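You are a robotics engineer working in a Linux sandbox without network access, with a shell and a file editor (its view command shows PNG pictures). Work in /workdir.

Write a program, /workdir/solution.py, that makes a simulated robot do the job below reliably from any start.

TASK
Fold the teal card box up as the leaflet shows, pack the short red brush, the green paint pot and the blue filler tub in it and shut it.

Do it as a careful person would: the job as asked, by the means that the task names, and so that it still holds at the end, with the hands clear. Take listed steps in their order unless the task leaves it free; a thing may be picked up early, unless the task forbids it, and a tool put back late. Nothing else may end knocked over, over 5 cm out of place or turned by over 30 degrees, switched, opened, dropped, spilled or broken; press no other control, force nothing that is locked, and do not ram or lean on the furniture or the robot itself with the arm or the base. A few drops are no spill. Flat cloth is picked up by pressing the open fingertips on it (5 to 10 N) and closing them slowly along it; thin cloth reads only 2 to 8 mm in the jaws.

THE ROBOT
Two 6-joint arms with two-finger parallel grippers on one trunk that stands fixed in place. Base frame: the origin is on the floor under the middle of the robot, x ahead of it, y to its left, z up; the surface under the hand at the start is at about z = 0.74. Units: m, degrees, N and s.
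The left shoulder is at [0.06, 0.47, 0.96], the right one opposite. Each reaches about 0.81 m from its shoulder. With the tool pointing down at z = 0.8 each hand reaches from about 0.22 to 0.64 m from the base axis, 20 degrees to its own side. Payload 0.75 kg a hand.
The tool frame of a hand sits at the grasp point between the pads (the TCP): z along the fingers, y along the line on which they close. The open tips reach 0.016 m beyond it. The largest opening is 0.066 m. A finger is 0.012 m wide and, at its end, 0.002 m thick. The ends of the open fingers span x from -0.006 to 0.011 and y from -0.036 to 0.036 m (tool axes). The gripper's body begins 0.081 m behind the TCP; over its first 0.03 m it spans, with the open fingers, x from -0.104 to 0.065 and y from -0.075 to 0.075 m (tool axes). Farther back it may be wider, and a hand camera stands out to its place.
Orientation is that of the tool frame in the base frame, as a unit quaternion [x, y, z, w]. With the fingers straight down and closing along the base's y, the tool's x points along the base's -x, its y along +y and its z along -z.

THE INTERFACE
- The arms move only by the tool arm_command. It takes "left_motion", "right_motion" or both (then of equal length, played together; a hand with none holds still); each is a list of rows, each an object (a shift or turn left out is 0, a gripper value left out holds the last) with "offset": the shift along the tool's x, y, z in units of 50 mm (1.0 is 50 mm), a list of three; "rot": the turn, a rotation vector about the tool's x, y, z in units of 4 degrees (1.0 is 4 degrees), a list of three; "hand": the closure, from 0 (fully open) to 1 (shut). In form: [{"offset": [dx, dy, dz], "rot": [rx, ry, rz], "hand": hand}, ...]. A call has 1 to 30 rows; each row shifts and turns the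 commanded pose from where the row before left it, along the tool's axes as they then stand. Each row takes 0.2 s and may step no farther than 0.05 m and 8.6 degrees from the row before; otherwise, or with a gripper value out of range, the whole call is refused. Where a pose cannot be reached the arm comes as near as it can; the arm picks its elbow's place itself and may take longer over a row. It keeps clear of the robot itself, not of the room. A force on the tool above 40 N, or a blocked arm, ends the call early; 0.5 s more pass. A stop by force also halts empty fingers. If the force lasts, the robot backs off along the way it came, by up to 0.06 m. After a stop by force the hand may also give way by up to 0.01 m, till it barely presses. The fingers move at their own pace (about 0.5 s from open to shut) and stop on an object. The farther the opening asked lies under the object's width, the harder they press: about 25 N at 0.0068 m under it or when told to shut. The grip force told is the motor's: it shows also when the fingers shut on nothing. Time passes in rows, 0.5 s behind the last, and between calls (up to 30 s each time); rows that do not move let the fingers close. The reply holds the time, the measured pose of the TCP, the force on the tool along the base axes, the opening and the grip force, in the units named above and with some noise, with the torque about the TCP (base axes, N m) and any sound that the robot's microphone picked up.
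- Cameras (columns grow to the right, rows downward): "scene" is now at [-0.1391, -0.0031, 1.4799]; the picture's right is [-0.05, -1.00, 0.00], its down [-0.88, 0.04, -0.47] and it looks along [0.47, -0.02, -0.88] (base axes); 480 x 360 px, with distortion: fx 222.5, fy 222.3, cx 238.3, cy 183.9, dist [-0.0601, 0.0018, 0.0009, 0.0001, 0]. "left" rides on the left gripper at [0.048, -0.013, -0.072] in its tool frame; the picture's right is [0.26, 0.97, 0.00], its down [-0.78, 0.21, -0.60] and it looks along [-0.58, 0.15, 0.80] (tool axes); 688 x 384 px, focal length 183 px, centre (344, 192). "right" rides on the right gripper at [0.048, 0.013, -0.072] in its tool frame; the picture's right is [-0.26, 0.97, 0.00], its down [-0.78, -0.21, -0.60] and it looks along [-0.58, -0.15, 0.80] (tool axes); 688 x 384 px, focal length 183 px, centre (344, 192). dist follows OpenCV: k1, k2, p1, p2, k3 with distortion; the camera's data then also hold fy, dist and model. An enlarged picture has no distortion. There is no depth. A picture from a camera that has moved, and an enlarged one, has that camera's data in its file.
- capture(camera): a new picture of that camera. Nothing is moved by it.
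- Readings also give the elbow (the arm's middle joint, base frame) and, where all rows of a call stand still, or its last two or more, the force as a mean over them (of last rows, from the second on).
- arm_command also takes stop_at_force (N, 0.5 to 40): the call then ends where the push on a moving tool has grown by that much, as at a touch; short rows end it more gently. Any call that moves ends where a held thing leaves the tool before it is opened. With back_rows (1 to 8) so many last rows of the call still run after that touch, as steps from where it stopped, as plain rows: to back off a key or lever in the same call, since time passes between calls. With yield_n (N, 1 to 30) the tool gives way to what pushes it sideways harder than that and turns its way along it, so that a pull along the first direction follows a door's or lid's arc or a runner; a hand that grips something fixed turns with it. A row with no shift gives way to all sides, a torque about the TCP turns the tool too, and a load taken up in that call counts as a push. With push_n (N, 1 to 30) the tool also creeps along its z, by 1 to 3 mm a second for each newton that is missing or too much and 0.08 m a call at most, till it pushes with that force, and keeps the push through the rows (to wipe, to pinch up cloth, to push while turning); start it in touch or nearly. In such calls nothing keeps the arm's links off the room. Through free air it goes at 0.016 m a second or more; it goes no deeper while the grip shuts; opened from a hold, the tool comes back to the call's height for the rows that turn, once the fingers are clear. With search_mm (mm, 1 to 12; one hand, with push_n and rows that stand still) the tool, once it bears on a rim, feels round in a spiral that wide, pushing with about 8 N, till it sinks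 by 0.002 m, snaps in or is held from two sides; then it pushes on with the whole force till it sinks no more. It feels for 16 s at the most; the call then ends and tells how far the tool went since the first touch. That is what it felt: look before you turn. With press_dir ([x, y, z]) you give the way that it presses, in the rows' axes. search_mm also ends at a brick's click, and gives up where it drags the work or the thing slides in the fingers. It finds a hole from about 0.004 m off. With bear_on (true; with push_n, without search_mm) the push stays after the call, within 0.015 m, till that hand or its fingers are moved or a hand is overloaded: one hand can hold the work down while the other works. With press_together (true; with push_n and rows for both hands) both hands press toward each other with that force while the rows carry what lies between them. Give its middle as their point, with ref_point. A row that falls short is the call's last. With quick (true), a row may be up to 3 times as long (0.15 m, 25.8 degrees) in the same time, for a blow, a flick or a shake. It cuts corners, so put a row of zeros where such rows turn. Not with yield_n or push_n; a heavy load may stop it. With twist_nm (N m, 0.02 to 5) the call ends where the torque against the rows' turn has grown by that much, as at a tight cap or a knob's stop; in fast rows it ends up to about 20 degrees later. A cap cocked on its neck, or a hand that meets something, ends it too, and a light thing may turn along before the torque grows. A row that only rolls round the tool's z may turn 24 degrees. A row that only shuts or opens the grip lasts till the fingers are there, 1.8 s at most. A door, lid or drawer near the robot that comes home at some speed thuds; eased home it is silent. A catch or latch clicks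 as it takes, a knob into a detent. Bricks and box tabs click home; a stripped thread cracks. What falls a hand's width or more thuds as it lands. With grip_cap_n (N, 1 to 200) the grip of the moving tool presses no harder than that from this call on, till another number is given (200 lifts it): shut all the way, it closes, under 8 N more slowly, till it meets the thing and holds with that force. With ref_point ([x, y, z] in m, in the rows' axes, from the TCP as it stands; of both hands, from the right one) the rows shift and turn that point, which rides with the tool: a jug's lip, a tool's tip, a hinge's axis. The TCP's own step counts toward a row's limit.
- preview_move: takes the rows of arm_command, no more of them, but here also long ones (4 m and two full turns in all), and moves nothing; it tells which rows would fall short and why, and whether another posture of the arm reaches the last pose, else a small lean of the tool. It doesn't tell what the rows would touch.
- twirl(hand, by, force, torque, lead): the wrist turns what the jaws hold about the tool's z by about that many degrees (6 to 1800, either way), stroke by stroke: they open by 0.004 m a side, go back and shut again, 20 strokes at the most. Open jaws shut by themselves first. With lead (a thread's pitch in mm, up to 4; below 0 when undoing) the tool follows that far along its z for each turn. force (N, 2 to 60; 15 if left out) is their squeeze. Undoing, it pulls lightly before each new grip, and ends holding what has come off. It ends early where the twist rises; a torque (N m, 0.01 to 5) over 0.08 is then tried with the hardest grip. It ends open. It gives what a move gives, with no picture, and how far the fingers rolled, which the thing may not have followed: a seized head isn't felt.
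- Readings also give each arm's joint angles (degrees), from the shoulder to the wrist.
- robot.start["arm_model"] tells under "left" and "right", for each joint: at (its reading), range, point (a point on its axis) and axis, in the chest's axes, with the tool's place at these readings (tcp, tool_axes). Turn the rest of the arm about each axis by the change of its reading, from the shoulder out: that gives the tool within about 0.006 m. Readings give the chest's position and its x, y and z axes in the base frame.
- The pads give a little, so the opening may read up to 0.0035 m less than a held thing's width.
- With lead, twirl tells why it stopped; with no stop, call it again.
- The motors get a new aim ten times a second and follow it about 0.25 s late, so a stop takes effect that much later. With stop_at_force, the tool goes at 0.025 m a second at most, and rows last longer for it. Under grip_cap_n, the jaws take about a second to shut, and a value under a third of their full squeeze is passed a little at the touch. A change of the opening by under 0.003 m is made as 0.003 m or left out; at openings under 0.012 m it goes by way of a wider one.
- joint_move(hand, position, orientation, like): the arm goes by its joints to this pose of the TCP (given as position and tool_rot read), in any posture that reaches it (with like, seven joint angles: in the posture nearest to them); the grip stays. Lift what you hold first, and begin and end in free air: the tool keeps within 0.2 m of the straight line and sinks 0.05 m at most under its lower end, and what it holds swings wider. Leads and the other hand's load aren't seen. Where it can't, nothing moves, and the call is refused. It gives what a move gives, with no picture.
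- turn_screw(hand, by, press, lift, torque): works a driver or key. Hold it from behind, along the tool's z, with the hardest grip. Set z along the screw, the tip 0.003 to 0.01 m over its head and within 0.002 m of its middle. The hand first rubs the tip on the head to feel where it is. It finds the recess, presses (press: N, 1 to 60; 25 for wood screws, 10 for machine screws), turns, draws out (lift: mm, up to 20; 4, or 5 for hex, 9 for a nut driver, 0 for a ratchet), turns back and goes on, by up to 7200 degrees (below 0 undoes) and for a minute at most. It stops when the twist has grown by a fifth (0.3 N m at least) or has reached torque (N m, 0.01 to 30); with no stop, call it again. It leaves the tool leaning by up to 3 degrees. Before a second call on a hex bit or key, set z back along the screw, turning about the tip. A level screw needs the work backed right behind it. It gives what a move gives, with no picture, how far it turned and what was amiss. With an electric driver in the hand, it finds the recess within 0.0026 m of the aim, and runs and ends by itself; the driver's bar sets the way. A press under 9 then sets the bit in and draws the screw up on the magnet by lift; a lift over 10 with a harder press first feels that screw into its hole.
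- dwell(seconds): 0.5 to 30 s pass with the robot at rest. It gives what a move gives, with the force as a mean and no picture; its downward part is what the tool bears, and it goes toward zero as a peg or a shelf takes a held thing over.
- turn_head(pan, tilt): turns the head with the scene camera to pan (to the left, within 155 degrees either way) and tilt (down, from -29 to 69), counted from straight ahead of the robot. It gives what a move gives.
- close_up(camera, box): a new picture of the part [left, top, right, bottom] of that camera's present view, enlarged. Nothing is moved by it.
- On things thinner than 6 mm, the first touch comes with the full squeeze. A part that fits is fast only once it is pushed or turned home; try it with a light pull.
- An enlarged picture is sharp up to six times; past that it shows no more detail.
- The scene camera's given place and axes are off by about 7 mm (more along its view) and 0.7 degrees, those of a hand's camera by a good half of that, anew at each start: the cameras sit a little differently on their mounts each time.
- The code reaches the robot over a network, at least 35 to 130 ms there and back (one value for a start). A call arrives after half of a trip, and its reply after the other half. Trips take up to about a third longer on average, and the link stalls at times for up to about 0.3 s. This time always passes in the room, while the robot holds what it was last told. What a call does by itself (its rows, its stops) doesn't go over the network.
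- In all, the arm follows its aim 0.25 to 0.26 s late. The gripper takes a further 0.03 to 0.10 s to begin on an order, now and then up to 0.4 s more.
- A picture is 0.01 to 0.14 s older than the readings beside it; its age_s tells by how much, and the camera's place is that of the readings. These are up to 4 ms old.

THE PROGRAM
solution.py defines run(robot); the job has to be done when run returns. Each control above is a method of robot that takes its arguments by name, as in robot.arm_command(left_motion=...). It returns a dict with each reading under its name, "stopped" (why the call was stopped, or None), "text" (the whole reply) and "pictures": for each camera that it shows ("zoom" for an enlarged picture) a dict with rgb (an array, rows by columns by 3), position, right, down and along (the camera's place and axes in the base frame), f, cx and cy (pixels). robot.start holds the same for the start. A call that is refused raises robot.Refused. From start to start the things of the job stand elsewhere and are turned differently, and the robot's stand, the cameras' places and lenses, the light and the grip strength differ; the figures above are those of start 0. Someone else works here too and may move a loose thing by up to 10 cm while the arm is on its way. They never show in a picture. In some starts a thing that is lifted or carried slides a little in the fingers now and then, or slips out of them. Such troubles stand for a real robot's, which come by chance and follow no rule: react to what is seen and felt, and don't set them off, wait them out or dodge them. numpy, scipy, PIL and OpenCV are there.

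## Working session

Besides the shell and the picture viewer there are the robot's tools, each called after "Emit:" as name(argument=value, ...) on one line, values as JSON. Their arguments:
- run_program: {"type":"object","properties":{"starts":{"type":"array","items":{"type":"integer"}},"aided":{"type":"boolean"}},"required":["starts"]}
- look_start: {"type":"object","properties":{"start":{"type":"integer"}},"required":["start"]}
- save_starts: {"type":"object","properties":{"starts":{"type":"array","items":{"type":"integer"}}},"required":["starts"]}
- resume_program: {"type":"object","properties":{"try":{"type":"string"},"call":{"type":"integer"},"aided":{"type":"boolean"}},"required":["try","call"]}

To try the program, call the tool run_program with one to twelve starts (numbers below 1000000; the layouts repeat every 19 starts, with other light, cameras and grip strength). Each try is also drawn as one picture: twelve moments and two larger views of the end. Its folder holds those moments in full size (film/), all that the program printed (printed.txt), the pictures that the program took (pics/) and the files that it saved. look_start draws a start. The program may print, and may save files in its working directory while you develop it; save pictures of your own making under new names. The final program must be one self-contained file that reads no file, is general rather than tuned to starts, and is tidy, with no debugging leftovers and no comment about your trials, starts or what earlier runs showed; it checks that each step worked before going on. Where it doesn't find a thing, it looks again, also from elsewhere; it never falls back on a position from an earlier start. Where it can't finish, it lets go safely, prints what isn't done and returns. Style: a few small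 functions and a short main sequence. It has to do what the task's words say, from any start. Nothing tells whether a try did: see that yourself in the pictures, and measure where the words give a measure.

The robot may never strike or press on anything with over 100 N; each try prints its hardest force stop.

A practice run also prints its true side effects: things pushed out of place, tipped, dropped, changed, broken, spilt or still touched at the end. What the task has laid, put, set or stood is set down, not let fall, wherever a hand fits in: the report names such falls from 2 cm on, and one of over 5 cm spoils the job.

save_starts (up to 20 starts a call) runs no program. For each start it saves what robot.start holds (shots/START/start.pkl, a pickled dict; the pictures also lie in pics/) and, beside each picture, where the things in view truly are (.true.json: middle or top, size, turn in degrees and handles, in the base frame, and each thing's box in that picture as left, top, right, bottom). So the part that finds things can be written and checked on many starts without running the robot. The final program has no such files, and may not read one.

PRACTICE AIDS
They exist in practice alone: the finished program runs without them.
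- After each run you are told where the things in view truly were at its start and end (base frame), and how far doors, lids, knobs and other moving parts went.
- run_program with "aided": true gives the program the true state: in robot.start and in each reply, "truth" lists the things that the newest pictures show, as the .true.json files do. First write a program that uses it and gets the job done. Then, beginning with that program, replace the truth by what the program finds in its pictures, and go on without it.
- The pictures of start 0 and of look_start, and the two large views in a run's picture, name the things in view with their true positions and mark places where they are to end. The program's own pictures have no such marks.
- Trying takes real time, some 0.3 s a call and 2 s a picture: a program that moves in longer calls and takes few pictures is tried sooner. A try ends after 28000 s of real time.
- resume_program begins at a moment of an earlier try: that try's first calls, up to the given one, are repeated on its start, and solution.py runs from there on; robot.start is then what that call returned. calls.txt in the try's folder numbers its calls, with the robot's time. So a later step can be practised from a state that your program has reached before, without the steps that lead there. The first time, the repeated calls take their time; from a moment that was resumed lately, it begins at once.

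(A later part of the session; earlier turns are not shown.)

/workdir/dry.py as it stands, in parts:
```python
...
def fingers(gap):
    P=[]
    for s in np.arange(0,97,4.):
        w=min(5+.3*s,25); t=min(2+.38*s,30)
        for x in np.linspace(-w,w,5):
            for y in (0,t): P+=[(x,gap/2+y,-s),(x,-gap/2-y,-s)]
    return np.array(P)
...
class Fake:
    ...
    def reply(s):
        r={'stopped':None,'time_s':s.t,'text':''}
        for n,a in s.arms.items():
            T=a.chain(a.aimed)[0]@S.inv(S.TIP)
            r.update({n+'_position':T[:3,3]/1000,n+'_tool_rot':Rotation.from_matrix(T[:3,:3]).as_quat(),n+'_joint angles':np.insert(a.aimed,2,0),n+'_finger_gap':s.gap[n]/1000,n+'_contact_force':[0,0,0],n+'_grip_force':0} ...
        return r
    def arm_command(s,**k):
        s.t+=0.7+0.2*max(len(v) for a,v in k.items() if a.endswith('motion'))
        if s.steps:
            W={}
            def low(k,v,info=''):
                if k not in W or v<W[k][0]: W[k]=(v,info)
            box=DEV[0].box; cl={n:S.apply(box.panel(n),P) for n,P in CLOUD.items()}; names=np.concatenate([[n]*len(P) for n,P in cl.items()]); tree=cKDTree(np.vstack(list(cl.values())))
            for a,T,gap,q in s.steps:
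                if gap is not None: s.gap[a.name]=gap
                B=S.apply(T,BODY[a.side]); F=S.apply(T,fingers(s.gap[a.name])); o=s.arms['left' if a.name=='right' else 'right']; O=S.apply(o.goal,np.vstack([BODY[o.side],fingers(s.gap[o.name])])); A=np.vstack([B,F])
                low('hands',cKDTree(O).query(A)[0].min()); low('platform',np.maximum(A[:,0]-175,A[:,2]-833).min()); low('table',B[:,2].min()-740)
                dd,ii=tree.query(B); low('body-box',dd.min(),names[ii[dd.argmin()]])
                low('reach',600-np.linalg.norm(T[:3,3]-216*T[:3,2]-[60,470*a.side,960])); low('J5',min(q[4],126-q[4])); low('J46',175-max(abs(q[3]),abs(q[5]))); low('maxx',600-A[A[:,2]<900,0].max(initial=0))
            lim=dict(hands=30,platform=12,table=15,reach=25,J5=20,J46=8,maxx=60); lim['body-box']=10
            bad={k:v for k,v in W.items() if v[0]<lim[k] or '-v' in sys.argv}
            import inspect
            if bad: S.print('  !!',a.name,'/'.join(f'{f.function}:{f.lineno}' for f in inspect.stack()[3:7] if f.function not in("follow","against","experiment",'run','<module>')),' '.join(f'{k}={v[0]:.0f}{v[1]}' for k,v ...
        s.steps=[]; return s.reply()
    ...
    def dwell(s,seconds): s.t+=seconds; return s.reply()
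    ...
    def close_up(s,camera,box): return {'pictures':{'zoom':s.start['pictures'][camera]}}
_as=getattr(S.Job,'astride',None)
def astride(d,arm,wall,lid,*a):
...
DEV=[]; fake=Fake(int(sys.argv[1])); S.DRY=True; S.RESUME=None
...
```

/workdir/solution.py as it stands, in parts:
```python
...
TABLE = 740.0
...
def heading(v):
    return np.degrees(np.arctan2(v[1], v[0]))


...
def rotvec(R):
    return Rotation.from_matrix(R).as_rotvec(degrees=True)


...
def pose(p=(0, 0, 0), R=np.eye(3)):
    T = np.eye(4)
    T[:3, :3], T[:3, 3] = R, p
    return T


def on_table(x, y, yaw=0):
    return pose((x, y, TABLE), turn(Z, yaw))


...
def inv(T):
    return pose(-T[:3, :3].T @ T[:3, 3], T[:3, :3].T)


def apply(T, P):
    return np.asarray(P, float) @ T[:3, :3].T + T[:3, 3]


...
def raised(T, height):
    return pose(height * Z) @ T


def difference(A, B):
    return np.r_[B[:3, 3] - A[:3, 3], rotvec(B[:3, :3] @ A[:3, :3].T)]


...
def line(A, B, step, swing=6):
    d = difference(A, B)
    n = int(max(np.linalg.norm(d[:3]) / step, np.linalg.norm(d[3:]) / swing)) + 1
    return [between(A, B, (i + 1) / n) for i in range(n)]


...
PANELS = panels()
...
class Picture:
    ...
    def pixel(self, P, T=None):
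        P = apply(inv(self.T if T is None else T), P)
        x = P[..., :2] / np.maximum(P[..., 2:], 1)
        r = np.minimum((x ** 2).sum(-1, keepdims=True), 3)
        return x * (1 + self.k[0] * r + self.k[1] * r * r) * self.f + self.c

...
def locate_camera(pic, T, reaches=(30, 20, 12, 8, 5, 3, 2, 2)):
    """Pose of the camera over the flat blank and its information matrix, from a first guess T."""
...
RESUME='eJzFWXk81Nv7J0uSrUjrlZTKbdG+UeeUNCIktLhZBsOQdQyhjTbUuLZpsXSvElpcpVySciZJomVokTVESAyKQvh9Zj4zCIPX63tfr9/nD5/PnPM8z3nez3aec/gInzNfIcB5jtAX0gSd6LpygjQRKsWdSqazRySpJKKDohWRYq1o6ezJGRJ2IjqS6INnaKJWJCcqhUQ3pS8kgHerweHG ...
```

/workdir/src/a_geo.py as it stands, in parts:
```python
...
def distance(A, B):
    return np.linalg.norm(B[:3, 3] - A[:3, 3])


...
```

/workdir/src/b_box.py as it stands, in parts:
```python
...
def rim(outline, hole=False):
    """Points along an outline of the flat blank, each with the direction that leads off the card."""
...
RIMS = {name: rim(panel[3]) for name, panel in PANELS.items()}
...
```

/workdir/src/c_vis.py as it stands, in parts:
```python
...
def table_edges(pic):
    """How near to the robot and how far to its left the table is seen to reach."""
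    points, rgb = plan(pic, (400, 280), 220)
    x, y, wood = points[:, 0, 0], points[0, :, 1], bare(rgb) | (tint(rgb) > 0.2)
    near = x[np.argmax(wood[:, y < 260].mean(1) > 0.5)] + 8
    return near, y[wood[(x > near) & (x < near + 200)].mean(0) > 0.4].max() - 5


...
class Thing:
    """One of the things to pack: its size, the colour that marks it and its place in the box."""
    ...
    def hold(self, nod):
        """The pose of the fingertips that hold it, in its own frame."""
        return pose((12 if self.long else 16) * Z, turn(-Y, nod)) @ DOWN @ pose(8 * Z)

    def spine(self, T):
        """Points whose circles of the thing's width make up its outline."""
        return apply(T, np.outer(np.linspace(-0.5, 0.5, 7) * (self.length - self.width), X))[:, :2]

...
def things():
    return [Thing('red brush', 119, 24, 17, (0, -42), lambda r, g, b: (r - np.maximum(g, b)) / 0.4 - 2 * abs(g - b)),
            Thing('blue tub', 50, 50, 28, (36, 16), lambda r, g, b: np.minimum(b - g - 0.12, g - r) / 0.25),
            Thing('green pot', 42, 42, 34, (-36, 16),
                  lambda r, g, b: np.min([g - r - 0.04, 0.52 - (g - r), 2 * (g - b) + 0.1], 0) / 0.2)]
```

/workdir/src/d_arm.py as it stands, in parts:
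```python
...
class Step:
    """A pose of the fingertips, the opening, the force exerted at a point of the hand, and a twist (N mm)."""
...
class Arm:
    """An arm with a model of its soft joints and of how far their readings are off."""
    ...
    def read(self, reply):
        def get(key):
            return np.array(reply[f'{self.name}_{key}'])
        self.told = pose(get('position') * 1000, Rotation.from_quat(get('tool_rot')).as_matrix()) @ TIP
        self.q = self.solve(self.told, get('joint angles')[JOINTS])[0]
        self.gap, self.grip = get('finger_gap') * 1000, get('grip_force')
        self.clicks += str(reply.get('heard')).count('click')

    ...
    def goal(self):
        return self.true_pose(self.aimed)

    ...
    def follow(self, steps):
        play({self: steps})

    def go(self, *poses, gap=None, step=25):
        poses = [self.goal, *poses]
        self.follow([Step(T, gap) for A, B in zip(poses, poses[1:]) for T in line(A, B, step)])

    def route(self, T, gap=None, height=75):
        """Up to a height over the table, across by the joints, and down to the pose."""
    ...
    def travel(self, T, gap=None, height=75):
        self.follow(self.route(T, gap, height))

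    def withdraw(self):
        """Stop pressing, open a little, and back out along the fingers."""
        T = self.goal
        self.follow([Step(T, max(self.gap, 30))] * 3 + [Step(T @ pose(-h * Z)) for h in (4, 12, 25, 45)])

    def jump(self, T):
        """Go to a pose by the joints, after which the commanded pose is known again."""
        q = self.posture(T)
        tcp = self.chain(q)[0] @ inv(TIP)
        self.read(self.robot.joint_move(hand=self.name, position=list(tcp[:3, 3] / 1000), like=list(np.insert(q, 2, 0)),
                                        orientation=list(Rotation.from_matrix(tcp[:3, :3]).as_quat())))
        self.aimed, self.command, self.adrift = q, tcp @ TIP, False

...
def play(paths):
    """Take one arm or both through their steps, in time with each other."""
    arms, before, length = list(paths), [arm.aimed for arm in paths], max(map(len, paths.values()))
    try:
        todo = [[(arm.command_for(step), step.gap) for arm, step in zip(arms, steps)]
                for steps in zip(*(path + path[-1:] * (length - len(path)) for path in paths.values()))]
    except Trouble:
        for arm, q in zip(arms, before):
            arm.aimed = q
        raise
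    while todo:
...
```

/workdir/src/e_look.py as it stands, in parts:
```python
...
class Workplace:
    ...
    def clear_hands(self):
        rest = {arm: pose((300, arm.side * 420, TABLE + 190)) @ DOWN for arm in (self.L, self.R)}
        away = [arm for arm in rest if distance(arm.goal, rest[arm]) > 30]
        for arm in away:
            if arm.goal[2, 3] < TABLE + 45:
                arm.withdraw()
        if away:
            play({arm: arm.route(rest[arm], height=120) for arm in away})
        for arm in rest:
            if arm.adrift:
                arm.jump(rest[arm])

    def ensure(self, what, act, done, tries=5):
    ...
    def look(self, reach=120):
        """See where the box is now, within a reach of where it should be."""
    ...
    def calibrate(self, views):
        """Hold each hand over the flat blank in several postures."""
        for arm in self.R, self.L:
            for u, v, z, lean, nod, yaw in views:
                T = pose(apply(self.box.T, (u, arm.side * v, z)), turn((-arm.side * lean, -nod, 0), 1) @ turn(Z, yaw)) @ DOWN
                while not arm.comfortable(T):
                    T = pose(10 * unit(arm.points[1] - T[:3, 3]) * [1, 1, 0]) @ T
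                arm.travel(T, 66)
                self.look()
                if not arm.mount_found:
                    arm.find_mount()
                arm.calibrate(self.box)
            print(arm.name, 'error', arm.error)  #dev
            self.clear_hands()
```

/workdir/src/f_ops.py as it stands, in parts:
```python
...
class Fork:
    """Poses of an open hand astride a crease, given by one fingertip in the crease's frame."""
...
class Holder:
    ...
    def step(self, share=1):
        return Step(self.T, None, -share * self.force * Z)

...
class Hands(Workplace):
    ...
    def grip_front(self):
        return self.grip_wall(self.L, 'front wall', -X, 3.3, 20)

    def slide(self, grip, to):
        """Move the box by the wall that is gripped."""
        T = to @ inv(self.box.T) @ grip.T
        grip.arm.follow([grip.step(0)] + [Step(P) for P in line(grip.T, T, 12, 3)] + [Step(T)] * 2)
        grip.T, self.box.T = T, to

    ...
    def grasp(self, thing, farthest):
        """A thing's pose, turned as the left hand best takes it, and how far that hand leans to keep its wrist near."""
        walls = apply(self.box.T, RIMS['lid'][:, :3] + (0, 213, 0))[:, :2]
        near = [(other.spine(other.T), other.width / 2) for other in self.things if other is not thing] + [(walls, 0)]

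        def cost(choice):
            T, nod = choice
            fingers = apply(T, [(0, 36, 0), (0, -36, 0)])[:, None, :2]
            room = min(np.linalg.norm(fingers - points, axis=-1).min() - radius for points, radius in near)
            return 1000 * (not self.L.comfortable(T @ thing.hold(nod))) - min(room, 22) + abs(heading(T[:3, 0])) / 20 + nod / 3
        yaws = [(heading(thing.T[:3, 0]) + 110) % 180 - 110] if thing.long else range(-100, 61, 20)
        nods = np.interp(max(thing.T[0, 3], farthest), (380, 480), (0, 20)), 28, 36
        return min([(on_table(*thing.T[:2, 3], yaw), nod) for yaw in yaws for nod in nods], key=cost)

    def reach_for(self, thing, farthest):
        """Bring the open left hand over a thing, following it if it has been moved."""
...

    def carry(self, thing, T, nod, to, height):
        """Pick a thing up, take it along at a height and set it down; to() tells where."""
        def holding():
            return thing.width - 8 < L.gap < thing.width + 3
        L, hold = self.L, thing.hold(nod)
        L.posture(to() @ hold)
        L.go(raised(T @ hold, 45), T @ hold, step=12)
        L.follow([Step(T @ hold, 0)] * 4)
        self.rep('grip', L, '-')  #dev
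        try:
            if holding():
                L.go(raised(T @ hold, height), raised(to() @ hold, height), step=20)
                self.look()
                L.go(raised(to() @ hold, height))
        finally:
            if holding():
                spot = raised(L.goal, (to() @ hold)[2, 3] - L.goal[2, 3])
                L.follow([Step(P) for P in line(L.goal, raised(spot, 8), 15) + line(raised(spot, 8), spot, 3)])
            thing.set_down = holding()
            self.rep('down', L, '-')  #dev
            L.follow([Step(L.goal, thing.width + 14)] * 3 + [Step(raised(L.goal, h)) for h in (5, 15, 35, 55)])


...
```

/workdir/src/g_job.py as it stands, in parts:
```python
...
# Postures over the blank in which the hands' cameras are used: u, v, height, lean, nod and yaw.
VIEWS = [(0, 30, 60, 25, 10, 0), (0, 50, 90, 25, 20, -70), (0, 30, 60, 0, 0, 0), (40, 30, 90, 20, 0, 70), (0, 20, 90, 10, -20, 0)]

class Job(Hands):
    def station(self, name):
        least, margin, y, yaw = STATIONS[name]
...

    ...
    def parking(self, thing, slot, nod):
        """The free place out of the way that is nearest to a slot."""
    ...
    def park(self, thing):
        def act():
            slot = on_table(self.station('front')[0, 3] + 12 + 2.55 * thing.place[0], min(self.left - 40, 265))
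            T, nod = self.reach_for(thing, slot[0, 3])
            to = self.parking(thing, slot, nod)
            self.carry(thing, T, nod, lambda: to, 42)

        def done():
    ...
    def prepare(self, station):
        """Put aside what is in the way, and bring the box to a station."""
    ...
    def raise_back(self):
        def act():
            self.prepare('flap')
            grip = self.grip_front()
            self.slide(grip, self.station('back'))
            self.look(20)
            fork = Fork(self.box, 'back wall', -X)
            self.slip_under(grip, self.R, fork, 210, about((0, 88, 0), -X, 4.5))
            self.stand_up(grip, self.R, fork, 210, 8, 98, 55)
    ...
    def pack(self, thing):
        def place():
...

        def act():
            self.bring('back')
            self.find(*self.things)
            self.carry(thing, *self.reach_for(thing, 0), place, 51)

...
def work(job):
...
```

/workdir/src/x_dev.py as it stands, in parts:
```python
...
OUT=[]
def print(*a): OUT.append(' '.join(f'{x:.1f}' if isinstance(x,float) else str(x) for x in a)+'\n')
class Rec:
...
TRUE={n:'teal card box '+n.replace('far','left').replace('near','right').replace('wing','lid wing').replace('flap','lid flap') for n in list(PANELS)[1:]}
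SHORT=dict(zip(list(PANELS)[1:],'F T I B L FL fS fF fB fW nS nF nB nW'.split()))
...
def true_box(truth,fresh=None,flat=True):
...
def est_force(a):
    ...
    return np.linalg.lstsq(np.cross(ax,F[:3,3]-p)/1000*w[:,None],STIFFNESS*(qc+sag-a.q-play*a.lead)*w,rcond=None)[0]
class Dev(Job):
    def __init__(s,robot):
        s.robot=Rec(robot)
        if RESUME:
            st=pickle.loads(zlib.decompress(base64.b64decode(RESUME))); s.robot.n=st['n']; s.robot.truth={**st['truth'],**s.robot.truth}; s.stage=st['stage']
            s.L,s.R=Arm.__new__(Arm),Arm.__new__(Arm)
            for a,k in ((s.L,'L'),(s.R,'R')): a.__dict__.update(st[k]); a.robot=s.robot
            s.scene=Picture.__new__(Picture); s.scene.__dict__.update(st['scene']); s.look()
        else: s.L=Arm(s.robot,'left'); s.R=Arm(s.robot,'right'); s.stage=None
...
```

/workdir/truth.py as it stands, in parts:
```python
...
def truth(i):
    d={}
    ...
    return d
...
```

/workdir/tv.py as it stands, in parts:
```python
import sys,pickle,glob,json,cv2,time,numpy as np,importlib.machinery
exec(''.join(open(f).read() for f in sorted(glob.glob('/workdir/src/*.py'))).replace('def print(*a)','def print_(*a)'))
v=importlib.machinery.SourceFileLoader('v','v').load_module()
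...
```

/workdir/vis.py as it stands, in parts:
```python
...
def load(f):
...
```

```bash
cd /workdir && python3 - <<'E'
def sub(f,a,b):
    s=open(f).read(); assert a in s,(f,a); open(f,'w').write(s.replace(a,b))
sub('src/d_arm.py','''    def withdraw(self):
        """Stop pressing, open a little, and back out along the fingers."""
        T = self.goal
        self.follow([Step(T, max(self.gap, 30))] * 3 + [Step(T @ pose(-h * Z)) for h in (4, 12, 25, 45)])
''','''    def way_out(self):
        """Stop pressing, open a little, and back out along the fingers."""
        return [Step(self.goal, max(self.gap, 30))] * 3 + [Step(self.goal @ pose(-h * Z)) for h in (4, 12, 25, 45)]

    def withdraw(self):
        self.follow(self.way_out())
''')
sub('src/d_arm.py',"max(map(len, paths.values()))","max(map(len, paths.values()), default=0)")
sub('src/e_look.py','''        for arm in away:
            if arm.goal[2, 3] < TABLE + 45:
                arm.withdraw()
        if away:
            play({arm: arm.route(rest[arm], height=120) for arm in away})
''','''        play({arm: arm.way_out() for arm in away if arm.goal[2, 3] < TABLE + 45 or self.box.angle['lid'] > 20})
        play({arm: arm.route(rest[arm], height=120) for arm in away})
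''')
sub('src/e_look.py',"arm.travel(T, 66)\n                self.look()","arm.travel(T, 66, height=90)\n                self.look()")
sub('src/g_job.py',"VIEWS = [(0, 30, 60, 25","VIEWS = [(0, 30, 70, 25")
sub('src/g_job.py','''            self.prepare('flap')
            grip = self.grip_front()
            self.slide(grip, self.station('back'))
            self.look(20)
            fork = Fork(self.box, 'back wall', -X)
''','''            self.prepare('back')
            grip, fork = self.grip_front(), Fork(self.box, 'back wall', -X)
''')
sub('src/g_job.py','''            to = self.parking(thing, slot, nod)
            self.carry(thing, T, nod, lambda: to, 42)
''','''            self.carry(thing, T, nod, self.parking(thing, slot, nod))
''')
sub('src/g_job.py',"self.carry(thing, *self.reach_for(thing, 0), place, 51)","self.carry(thing, *self.reach_for(thing, 0), place())")
s=open('src/f_ops.py').read(); a=s.index('    def carry('); b=s.index('\n\nFRONT =')
s=s[:a]+'''    def carry(self, thing, T, nod, to):
        """Pick a thing up, take it along just over what is in between, and set it down."""
        def holding():
            return thing.width - 8 < L.gap < thing.width + 3
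        L, start, end, box = self.L, T @ thing.hold(nod), to @ thing.hold(nod), self.box.T
        into_box = to[2, 3] > TABLE + 1
        height = 51 if into_box else 42
        L.go(raised(start, 45), start, step=12)
        L.follow([Step(start, 0)] * 4)
        self.rep('grip', L, '-')  #dev
        try:
            if holding():
                L.go(raised(start, height), raised(end, height), step=20)
            if holding() and into_box:
                self.look()
                L.go(raised(self.box.T @ inv(box) @ end, height))
        finally:
            if holding():
                spot = raised(L.goal, end[2, 3] - L.goal[2, 3])
                L.follow([Step(P) for P in line(L.goal, raised(spot, 8), 15) + line(raised(spot, 8), spot, 3)])
            thing.set_down = holding()
            self.rep('down', L, '-')  #dev
            L.follow([Step(L.goal, thing.width + 14)] * 3 + [Step(raised(L.goal, h)) for h in (5, 15, 35, 55)])
'''+s[b:]
s=s.replace("walls = apply(self.box.T, RIMS['lid'][:, :3] + (0, 213, 0))[:, :2]","walls = apply(self.box.T, rim(PANELS['base'][3])[:, :3])[:, :2]").replace("+ [(walls, 0)]","+ [(walls, 5)]")
open('src/f_ops.py','w').write(s)

s=open('src/x_dev.py').read(); a=s.index('class Dev(Job):')
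s=s[:a]+'''ITEM={'red brush':'short red brush','blue tub':'blue filler tub','green pot':'green paint pot'}
class Halt(Exception): pass
class Dev(Job):
    def __init__(s,robot):
        rec=Rec(robot); s.skip=s.count=s.depth=0; s.gauge=None
        if RESUME:
            st=pickle.loads(zlib.decompress(base64.b64decode(RESUME))); rec.n=st['n']; rec.truth={**st['truth'],**rec.truth}
            def make(C,d): o=C.__new__(C); o.__dict__.update(d); return o
            s.__dict__.update(st['job']); s.robot=rec; s.L,s.R=(make(Arm,{**st[k],'robot':rec}) for k in 'LR'); s.box=make(Box,st['box']); s.wide=make(Picture,{**st['wide'],'teal':np.zeros((360,480))})
            s.things=things()
            for t,d in zip(s.things,st['things']): t.__dict__.update(d)
            s.skip=st['count']
        else: Job.__init__(s,rec)
    def get_bearings(s):
        if not s.skip: Job.get_bearings(s); s.gauge=None
    def ensure(s,what,act,done,tries=5):
        if s.depth==0:
            s.count+=1
            if s.count<=s.skip: return
            if s.count>STOP: raise Halt
        print('  '*s.depth+'==',s.count,what,'t',s.robot.time); s.depth+=1; s.robot.tag=f'{s.count}'
        try: Job.ensure(s,what,act,done,tries)
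        finally: s.depth-=1
        if s.depth==0: s.mark()
    def mark(s):
        s.robot.dwell(seconds=0.5)
        st=dict(n=s.robot.n,truth=s.robot.truth,count=s.count,job={k:getattr(s,k) for k in ('correction','near','left','gauge')},box=s.box.__dict__,things=[dict(T=t.T,set_down=t.set_down) for t in s.things],wide={k:getattr(s.wide,k) for k in ('T','f','c','k')},**{k:{x:y for x,y in a.__dict__.items() if x!='robot'} for a,k in ((s.L,'L'),(s.R,'R'))})
        pickle.dump(st,open(f'ck_{s.count}.pkl','wb'))
    def true(s,flat=True): return true_box(s.robot.truth,s.robot.fresh,flat) if 'teal card box' in s.robot.truth else None
    def seen(s,before):
        b=s.true()
        if b is None: return
        if s.gauge is None: s.gauge=b.T@inv(s.box.T)
        d=difference(b.T,s.gauge@s.box.T)[[0,1,5]]
        if abs(d).max()>2.5 or distance(before,s.box.T)>12: print(f'[{s.robot.n}] look err',d,'moved',difference(before,s.box.T)[[0,1,5]])
    def measured(s,names):
        b=s.true(); print(f'[{s.robot.n}] measured',' '.join(f"{SHORT[n]}={s.box.angle[n]:.0f}"+(f"({b.angle[n]:.0f})" if b else '') for n in dict.fromkeys(names)),'at',s.box.T[:2,3],heading(s.box.T[:3,0]))
    def found(s,t):
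        q=s.robot.truth.get(ITEM[t.name])
        if q and s.gauge is not None:
            d=(s.gauge@t.T)[:2,3]-np.array(q['centre'][:2])*1000
            if abs(d).max()>5: print(f'[{s.robot.n}] find err',t.name,d)
    def state(s,*ks):
        b=s.true(False)
        if b is None: return ''
        return f"box {b.T[:3,3]-[0,0,TABLE]} {rotvec(b.T[:3,:3])} "+' '.join(f"{SHORT[n]}={a:.0f}"+('' if TRUE[n] in s.robot.fresh else '?') for n,a in b.angle.items() if (n in ks if ks else abs(a)>1))
    def rep(s,tag,a,*ks): print(f'[{s.robot.n}] .',tag,s.state(*ks),'| gap',a.gap,'err',s.box.T[:3,:3].T@difference(a.goal,a.T)[:3],'F',(s.box.T[:3,:3].T@est_force(a)).round())
    def snap(s,tag,P=(0,0,20),w=50):
        if not SNAPS: return
        old,s.robot.tag=s.robot.tag,tag; u,v=s.wide.pixel(apply(s.box.T,P))
        s.robot.close_up(camera='scene',box=[int(u-w),int(v-w*.75),int(u+w),int(v+w*.75)]); s.robot.tag=old
SNAPS=True
def run(robot):
    d=Dev(robot)
    try: work(d); print('ALL DONE',d.state())
    except Halt: pass
    except Exception:
        import traceback; print(traceback.format_exc()[-900:])
    finally:
        print('end t',d.robot.time,'calls',d.robot.n)
        pickle.dump((d.robot.start,d.robot.log),open('log.pkl','wb'))
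        open('out.txt','w').write(''.join(OUT))
'''
open('src/x_dev.py','w').write(s)
E
cat > mk <<'E'
#!/usr/bin/env python3
# mk STOP [runprefix stage]  |  mk final
import sys,glob,base64,zlib,pickle,py_compile,re
files=sorted(glob.glob('/workdir/src/*.py'))
if sys.argv[1]=='final':
    s=''.join(l for f in files if 'x_dev' not in f for l in open(f) if not l.rstrip().endswith('#dev')); s=re.sub(r'\n{4,}','\n\n\n',s)
else:
    s=''.join(open(f).read() for f in files); r=None
    if len(sys.argv)>2:
        f=sorted(glob.glob(f'/workdir/runs/{sys.argv[2]}*/ck_{sys.argv[3]}.pkl'))[-1]; b=open(f,'rb').read(); r=base64.b64encode(zlib.compress(b)).decode(); print(f.split('/')[-2],'call',pickle.loads(b)['n'])
    s+=f'\nSTOP={int(sys.argv[1])}\nRESUME={r!r}\n'
open('/workdir/solution.py','w').write(s); py_compile.compile('/workdir/solution.py',doraise=True)
E
python3 - <<'E'
s=open('/workdir/dry.py').read(); a=s.index("_as=getattr")
s=s[:a]+'''DEV=[]; N=int(sys.argv[1]); fake=Fake(N); S.RESUME=None; S.STOP=99; TR=truth(N); HELD={'left':0,'right':0}
old=S.Arm.command_for
def cf(a,step):
    r=old(a,step); fake.steps.append((a,step.T,step.gap,a.aimed)); return r
S.Arm.command_for=cf
D=S.Dev
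def bearings(d):
    fake.arms={'left':d.L,'right':d.R}; d.clear_hands(); d.box.T=S.true_box(TR).T; pic=S.Picture(fake.start['pictures']['scene']); fit=S.locate_camera(pic,pic.T,d.box,(8,5,3,2,2))
    if fit: pic.T=fit[0]
    d.near,d.left=S.table_edges(pic); S.print('edges',d.near,d.left)
    for t in d.things: q=TR[S.ITEM[t.name]]; t.T=S.on_table(*np.array(q['centre'][:2])*1000,q['yaw'])
D.get_bearings=bearings
for n in 'look rep snap mark find'.split(): setattr(D,n,lambda *a,**k:None)
D.inspect=lambda d,*n:d.box.angle[n[0]]; S.measure=lambda *a:None; S.Thing.find=lambda *a:None; S.Arm.picture=S.Arm.find_mount=lambda a:None; S.Arm.calibrate=lambda a,b:a.views.append(0)
_c,_g,_a=D.carry,D.grip_wall,D.astride
def carry(d,thing,T,nod,to):
    S.print('   carry',thing.name,T[:2,3],S.heading(T[:3,0]),'nod',nod,'->',to[:2,3]); HELD['left']=thing.width-1; d.carried=thing; _c(d,thing,T,nod,to); d.carried=None; thing.T=to; HELD['left']=0
def grip(d,arm,*a): HELD[arm.name]=3; h=_g(d,arm,*a); HELD[arm.name]=0; return h
def astride(d,arm,wall,lid,*a):
    d.box.angle.update({'back wall':max(wall,41),'lid':lid}); return _a(d,arm,wall,lid,*a)
D.carry,D.grip_wall,D.astride,D.carried=carry,grip,astride,None
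d=D(fake); DEV.append(d); fake.arms={'left':d.L,'right':d.R}
try: S.work(d)
except Exception:
    import traceback; S.print(traceback.format_exc()[-700:])
print(''.join(l for l in S.OUT if not l.startswith(('left e','right e','hand sees'))),'time',round(fake.t))
'''
s=s.replace("n+'_finger_gap':s.gap[n]/1000","n+'_finger_gap':max(s.gap[n],HELD[n])/1000")
s=s.replace("                low('reach',","""                for t in DEV[0].things:
                    if t.T is not None and t is not DEV[0].carried: low('thing',np.maximum(np.linalg.norm(A[:,None,:2]-t.spine(t.T),axis=-1).min(1)-t.width/2,A[:,2]-t.T[2,3]-t.height).min(),t.name)
                if 'leaflet' in TR:
                    q=TR['leaflet']; P=S.apply(S.inv(S.on_table(*np.array(q['centre'][:2])*1000,q['yaw']+90)),A); low('leaflet',np.max([-96+P[:,2]*0.36-P[:,0],abs(P[:,1])-210,P[:,2]-265],0).min())
                low('reach',""")
s=s.replace("lim=dict(hands=30,platform=12,table=15,reach=25,J5=20,J46=8,maxx=60)","lim=dict(hands=30,platform=12,table=15,reach=12,J5=18,J46=8,maxx=-999,thing=8,leaflet=15)")
s=s.replace("inspect.stack()[3:7] if f.function not in(\"follow\",\"against\",\"experiment\",'run','<module>')","inspect.stack()[3:8] if f.function not in('follow','against','ensure','work','act','<module>')")
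open('/workdir/dry.py','w').write(s)
E
./mk 99 && time ./dry.py 0
python3 - <<'E'
import pickle,glob
st,log=pickle.load(open(glob.glob('/workdir/runs/033*')[0]+'/log.pkl','rb'))
for n,f,k,d in log:
    if 146<n<153 and f=='arm_command': print(n,d['right_contact_force'],d['right_position'])
E
```

```text
)
    ~~~~^^^^^^^^^^^^^^^^^^^^^^^^^^^^^^^^^^^^^^^^^^^^^^^^^^^^^^^^^
  File "/workdir/solution.py", line 671, in play
    reply = arms[0].robot.arm_command(**{f'{arm.name}_motion': list(part) for arm, part in zip(arms, zip(*rows))})
  File "/workdir/solution.py", line 1374, in g
    r=getattr(s.r,f)(**k); s.n+=1; s.time=r.get('time_s',s.time)
  File "/workdir/./dry.py", line 54, in arm_command
    low('reach',600-np.linalg.norm(T[:3,3]-216*T[:3,2]-[60,470*a.side,960])); low('J5',min(q[4],126-q[4])); low('J46',175-max(abs(q[3]),abs(q[5]))); low('maxx',600-A[A[:,2]<900,0].max(initial=0))
                                                                                           ~^^^
KeyError: 4

 time 4
147 [1.0, 0.0, 20.7] [0.3606, -0.0948, 0.7635]
149 [1.3, -0.1, 3.3] [0.3609, -0.095, 0.764]
150 [-1.0, 1.2, 21.5] [0.3608, -0.0949, 0.7634]
151 [-2.0, -0.3, 20.7] [0.3607, -0.0947, 0.7634]
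152 [-1.2, -0.9, 21.3] [0.3608, -0.0948, 0.7633]
real	0m0.706s
user	0m0.680s
sys	0m0.079s
```

```bash
cd /workdir && python3 - <<'E'
def sub(f,a,b):
    s=open(f).read(); assert a in s,(f,a); open(f,'w').write(s.replace(a,b))
sub('dry.py',"q=TR['leaflet']; P=S.apply(S.inv(S.on_table(*np.array(q['centre'][:2])*1000,q['yaw']+90)),A)","lf=TR['leaflet']; P=S.apply(S.inv(S.on_table(*np.array(lf['centre'][:2])*1000,lf['yaw']+90)),A)")
sub('src/e_look.py','''        for arm in rest:
            if arm.adrift:
                arm.jump(rest[arm])
''','''        if self.L.adrift or self.R.adrift:
            for arm in rest:
                arm.jump(rest[arm])
''')
E
./mk 99 && time ./dry.py 0
```

```text
edges 231.0 452.0
== 1 locating the hands t 7.5
  !! right travel:587/calibrate:788/<lambda>:1246 J5=12 q [ 53.  17. 119.  -4.  12. 127.]
  !! right clear_hands:697/calibrate:794/<lambda>:1246 J5=14 q [ 12. -16. 130.   0.  67.  12.]
== 2 laying the blank ready t 31.7
  == 2 putting the green pot aside t 31.7
   carry green pot [413. 160.] 0.0 nod 6.6 -> [278. 266.]
  !! left pin:862/fetch:887/bring:1193/prepare:1239 J5=13 q [ 61.  43.  92.  21.  13. -28.]
  !! left haul:875/fetch:890/bring:1193/prepare:1239/again:1243 J5=14 q [ 57.  48.  81.  41.  31. -70.]
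  !! right travel:587/calibrate:788/again:1244 J5=9 q [ 54.  13. 127.  -9.   9. 133.]
  !! right travel:587/calibrate:788/again:1244 J5=9 q [55. 31. 93.  0. 56. 55.]
  !! left clear_hands:697/calibrate:794/again:1244 reach=12 q [ 12. -16. 130.   0.  67.  12.]
== 3 folding the far side up t 110.1
== 4 folding the near side up t 165.4
  !! right break_in:914 platform=-1 q [ 66.  34. 103.  -9.  33. -13.]
  !! left break_in:915 platform=-1 q [ 47.  50.  76.  41.  38. -78.]
  !! left break_in:918 platform=4 q [ 47.  50.  76.  41.  38. -78.]
  !! right go:574/sweep:933 platform=-0 q [ 66.  33. 103.  -9.  34. -12.]
  !! left sweep:934 platform=-4 q [ 47.  50.  76.  41.  38. -78.]
  !! left sweep:937 hands=29 platform=5 q [ 47.  50.  76.  41.  38. -78.]
  !! left sweep:946 hands=30 q [ 47.  50.  76.  41.  38. -78.]
  !! left sweep:949 hands=30 platform=8 q [ 47.  50.  76.  41.  38. -78.]
== 5 folding the front ears in t 231.0
  !! left fold_ear:968 hands=14 q [ 48.  49.  71.  17.  54. -56.]
  !! left fold_ear:972 hands=14 q [ 44.  44.  82.  19.  49. -62.]
  !! left fold_ear:968 hands=14 q [ 56.  39.  92.  11.  35. -48.]
  !! left fold_ear:972 hands=14 q [ 52.  34. 102.  14.  31. -55.]
== 6 raising the front wall t 299.3
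== 7 rolling the front wall over the ears t 340.7
  !! left roll_over:1033/roll:1299 hands=25 q [53. 47. 76.  0. 58. 48.]
  !! left roll_over:1033/roll:1299 hands=25 q [53. 47. 76.  0. 58. 48.]
== 8 folding the back ears in t 386.8
  !! right fold_ear:968 hands=12 q [ 44.  40.  90.  19.  43. -53.]
  !! right fold_ear:972 hands=12 q [ 40.  36.  98.  21.  40. -59.]
  !! right travel:587/fold_ear:967 platform=11 q [ 59.  28. 114.   7.  23. -33.]
  !! right fold_ear:968 hands=12 platform=7 q [ 55.  32. 106.   9.  27. -38.]
  !! right fold_ear:972 hands=12 q [ 52.  27. 115.  12.  23. -44.]
== 9 folding the far wing up t 439.9
  !! right travel:587 hands=26 q [ 33.  39.  86.  13.  58. -63.]
  !! right break_in:914 hands=29 q [ 33.  42.  86.  13.  55. -64.]
  !! left break_in:915 hands=28 q [ 59.  58.  60.  25.  38. -47.]
  !! left break_in:918 hands=28 q [ 59.  58.  60.  25.  38. -47.]
  !! left break_in:921 hands=29 q [ 59.  58.  60.  25.  38. -47.]
== 10 folding the near wing up t 500.3
  !! left sweep:934 platform=12 q [ 56.  64.  48.  24.  45. -48.]
  !! left sweep:937 hands=29 q [ 56.  64.  48.  24.  45. -48.]
  !! left sweep:946 hands=29 q [ 56.  64.  48.  24.  45. -48.]
  !! left sweep:949 hands=29 platform=11 q [ 56.  64.  48.  24.  45. -48.]
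== 11 folding the flap up t 560.9
  !! left pin:862 body-box=9near back ear q [ 55.  60.  55.  25.  43. -51.]
  !! left break_in:915 body-box=9near back ear q [ 55.  60.  55.  25.  43. -51.]
  !! left break_in:918 hands=29 body-box=9near back ear q [ 55.  60.  55.  25.  43. -51.]
  !! left break_in:921 hands=29 body-box=9near back ear q [ 55.  60.  55.  25.  43. -51.]
  !! left sweep:934 body-box=9near back ear q [ 55.  60.  55.  25.  43. -51.]
  !! left sweep:937 hands=25 body-box=9near back ear q [ 55.  60.  55.  25.  43. -51.]
  !! left sweep:946 hands=25 body-box=9near back ear q [ 55.  60.  55.  25.  43. -51.]
  !! left sweep:949 hands=25 body-box=9near back ear q [ 55.  60.  55.  25.  43. -51.]
  !! left clear_hands:696/fold:1265 body-box=9near back ear q [ 53.  51.  64.  26.  43. -53.]
== 12 raising the back wall t 612.0
== 13 packing the red brush t 665.4
   carry red brush [380. 311.] -38.0 nod 0.0 -> [345. -32.]
  !! left clear_hands:697/pack:1325 reach=11 q [ 12. -16. 130.   0.  67.  12.]
== 14 packing the blue tub t 685.2
   carry blue tub [491. 271.] 0.0 nod 20.0 -> [381.  26.]
  !! left carry:1157/carry:81 thing=6red brush q [ 60.  41.  75. -21.  55.  71.]
== 15 packing the green pot t 704.2
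   carry green pot [278. 266.] 0.0 nod 0.0 -> [309.  26.]
== 16 shutting the lid t 722.4
  !! left withdraw:594/swing_lid:1060 thing=7blue tub q [ 39.  38.  85.  35.  42. 106.]
  !! right press_lid:1048/tuck_wings:1072 hands=29 body-box=9lid q [36. 42. 76. 52. 68. 94.]
span 158.4
 time 814
real	0m42.585s
user	0m42.712s
sys	0m0.068s
```

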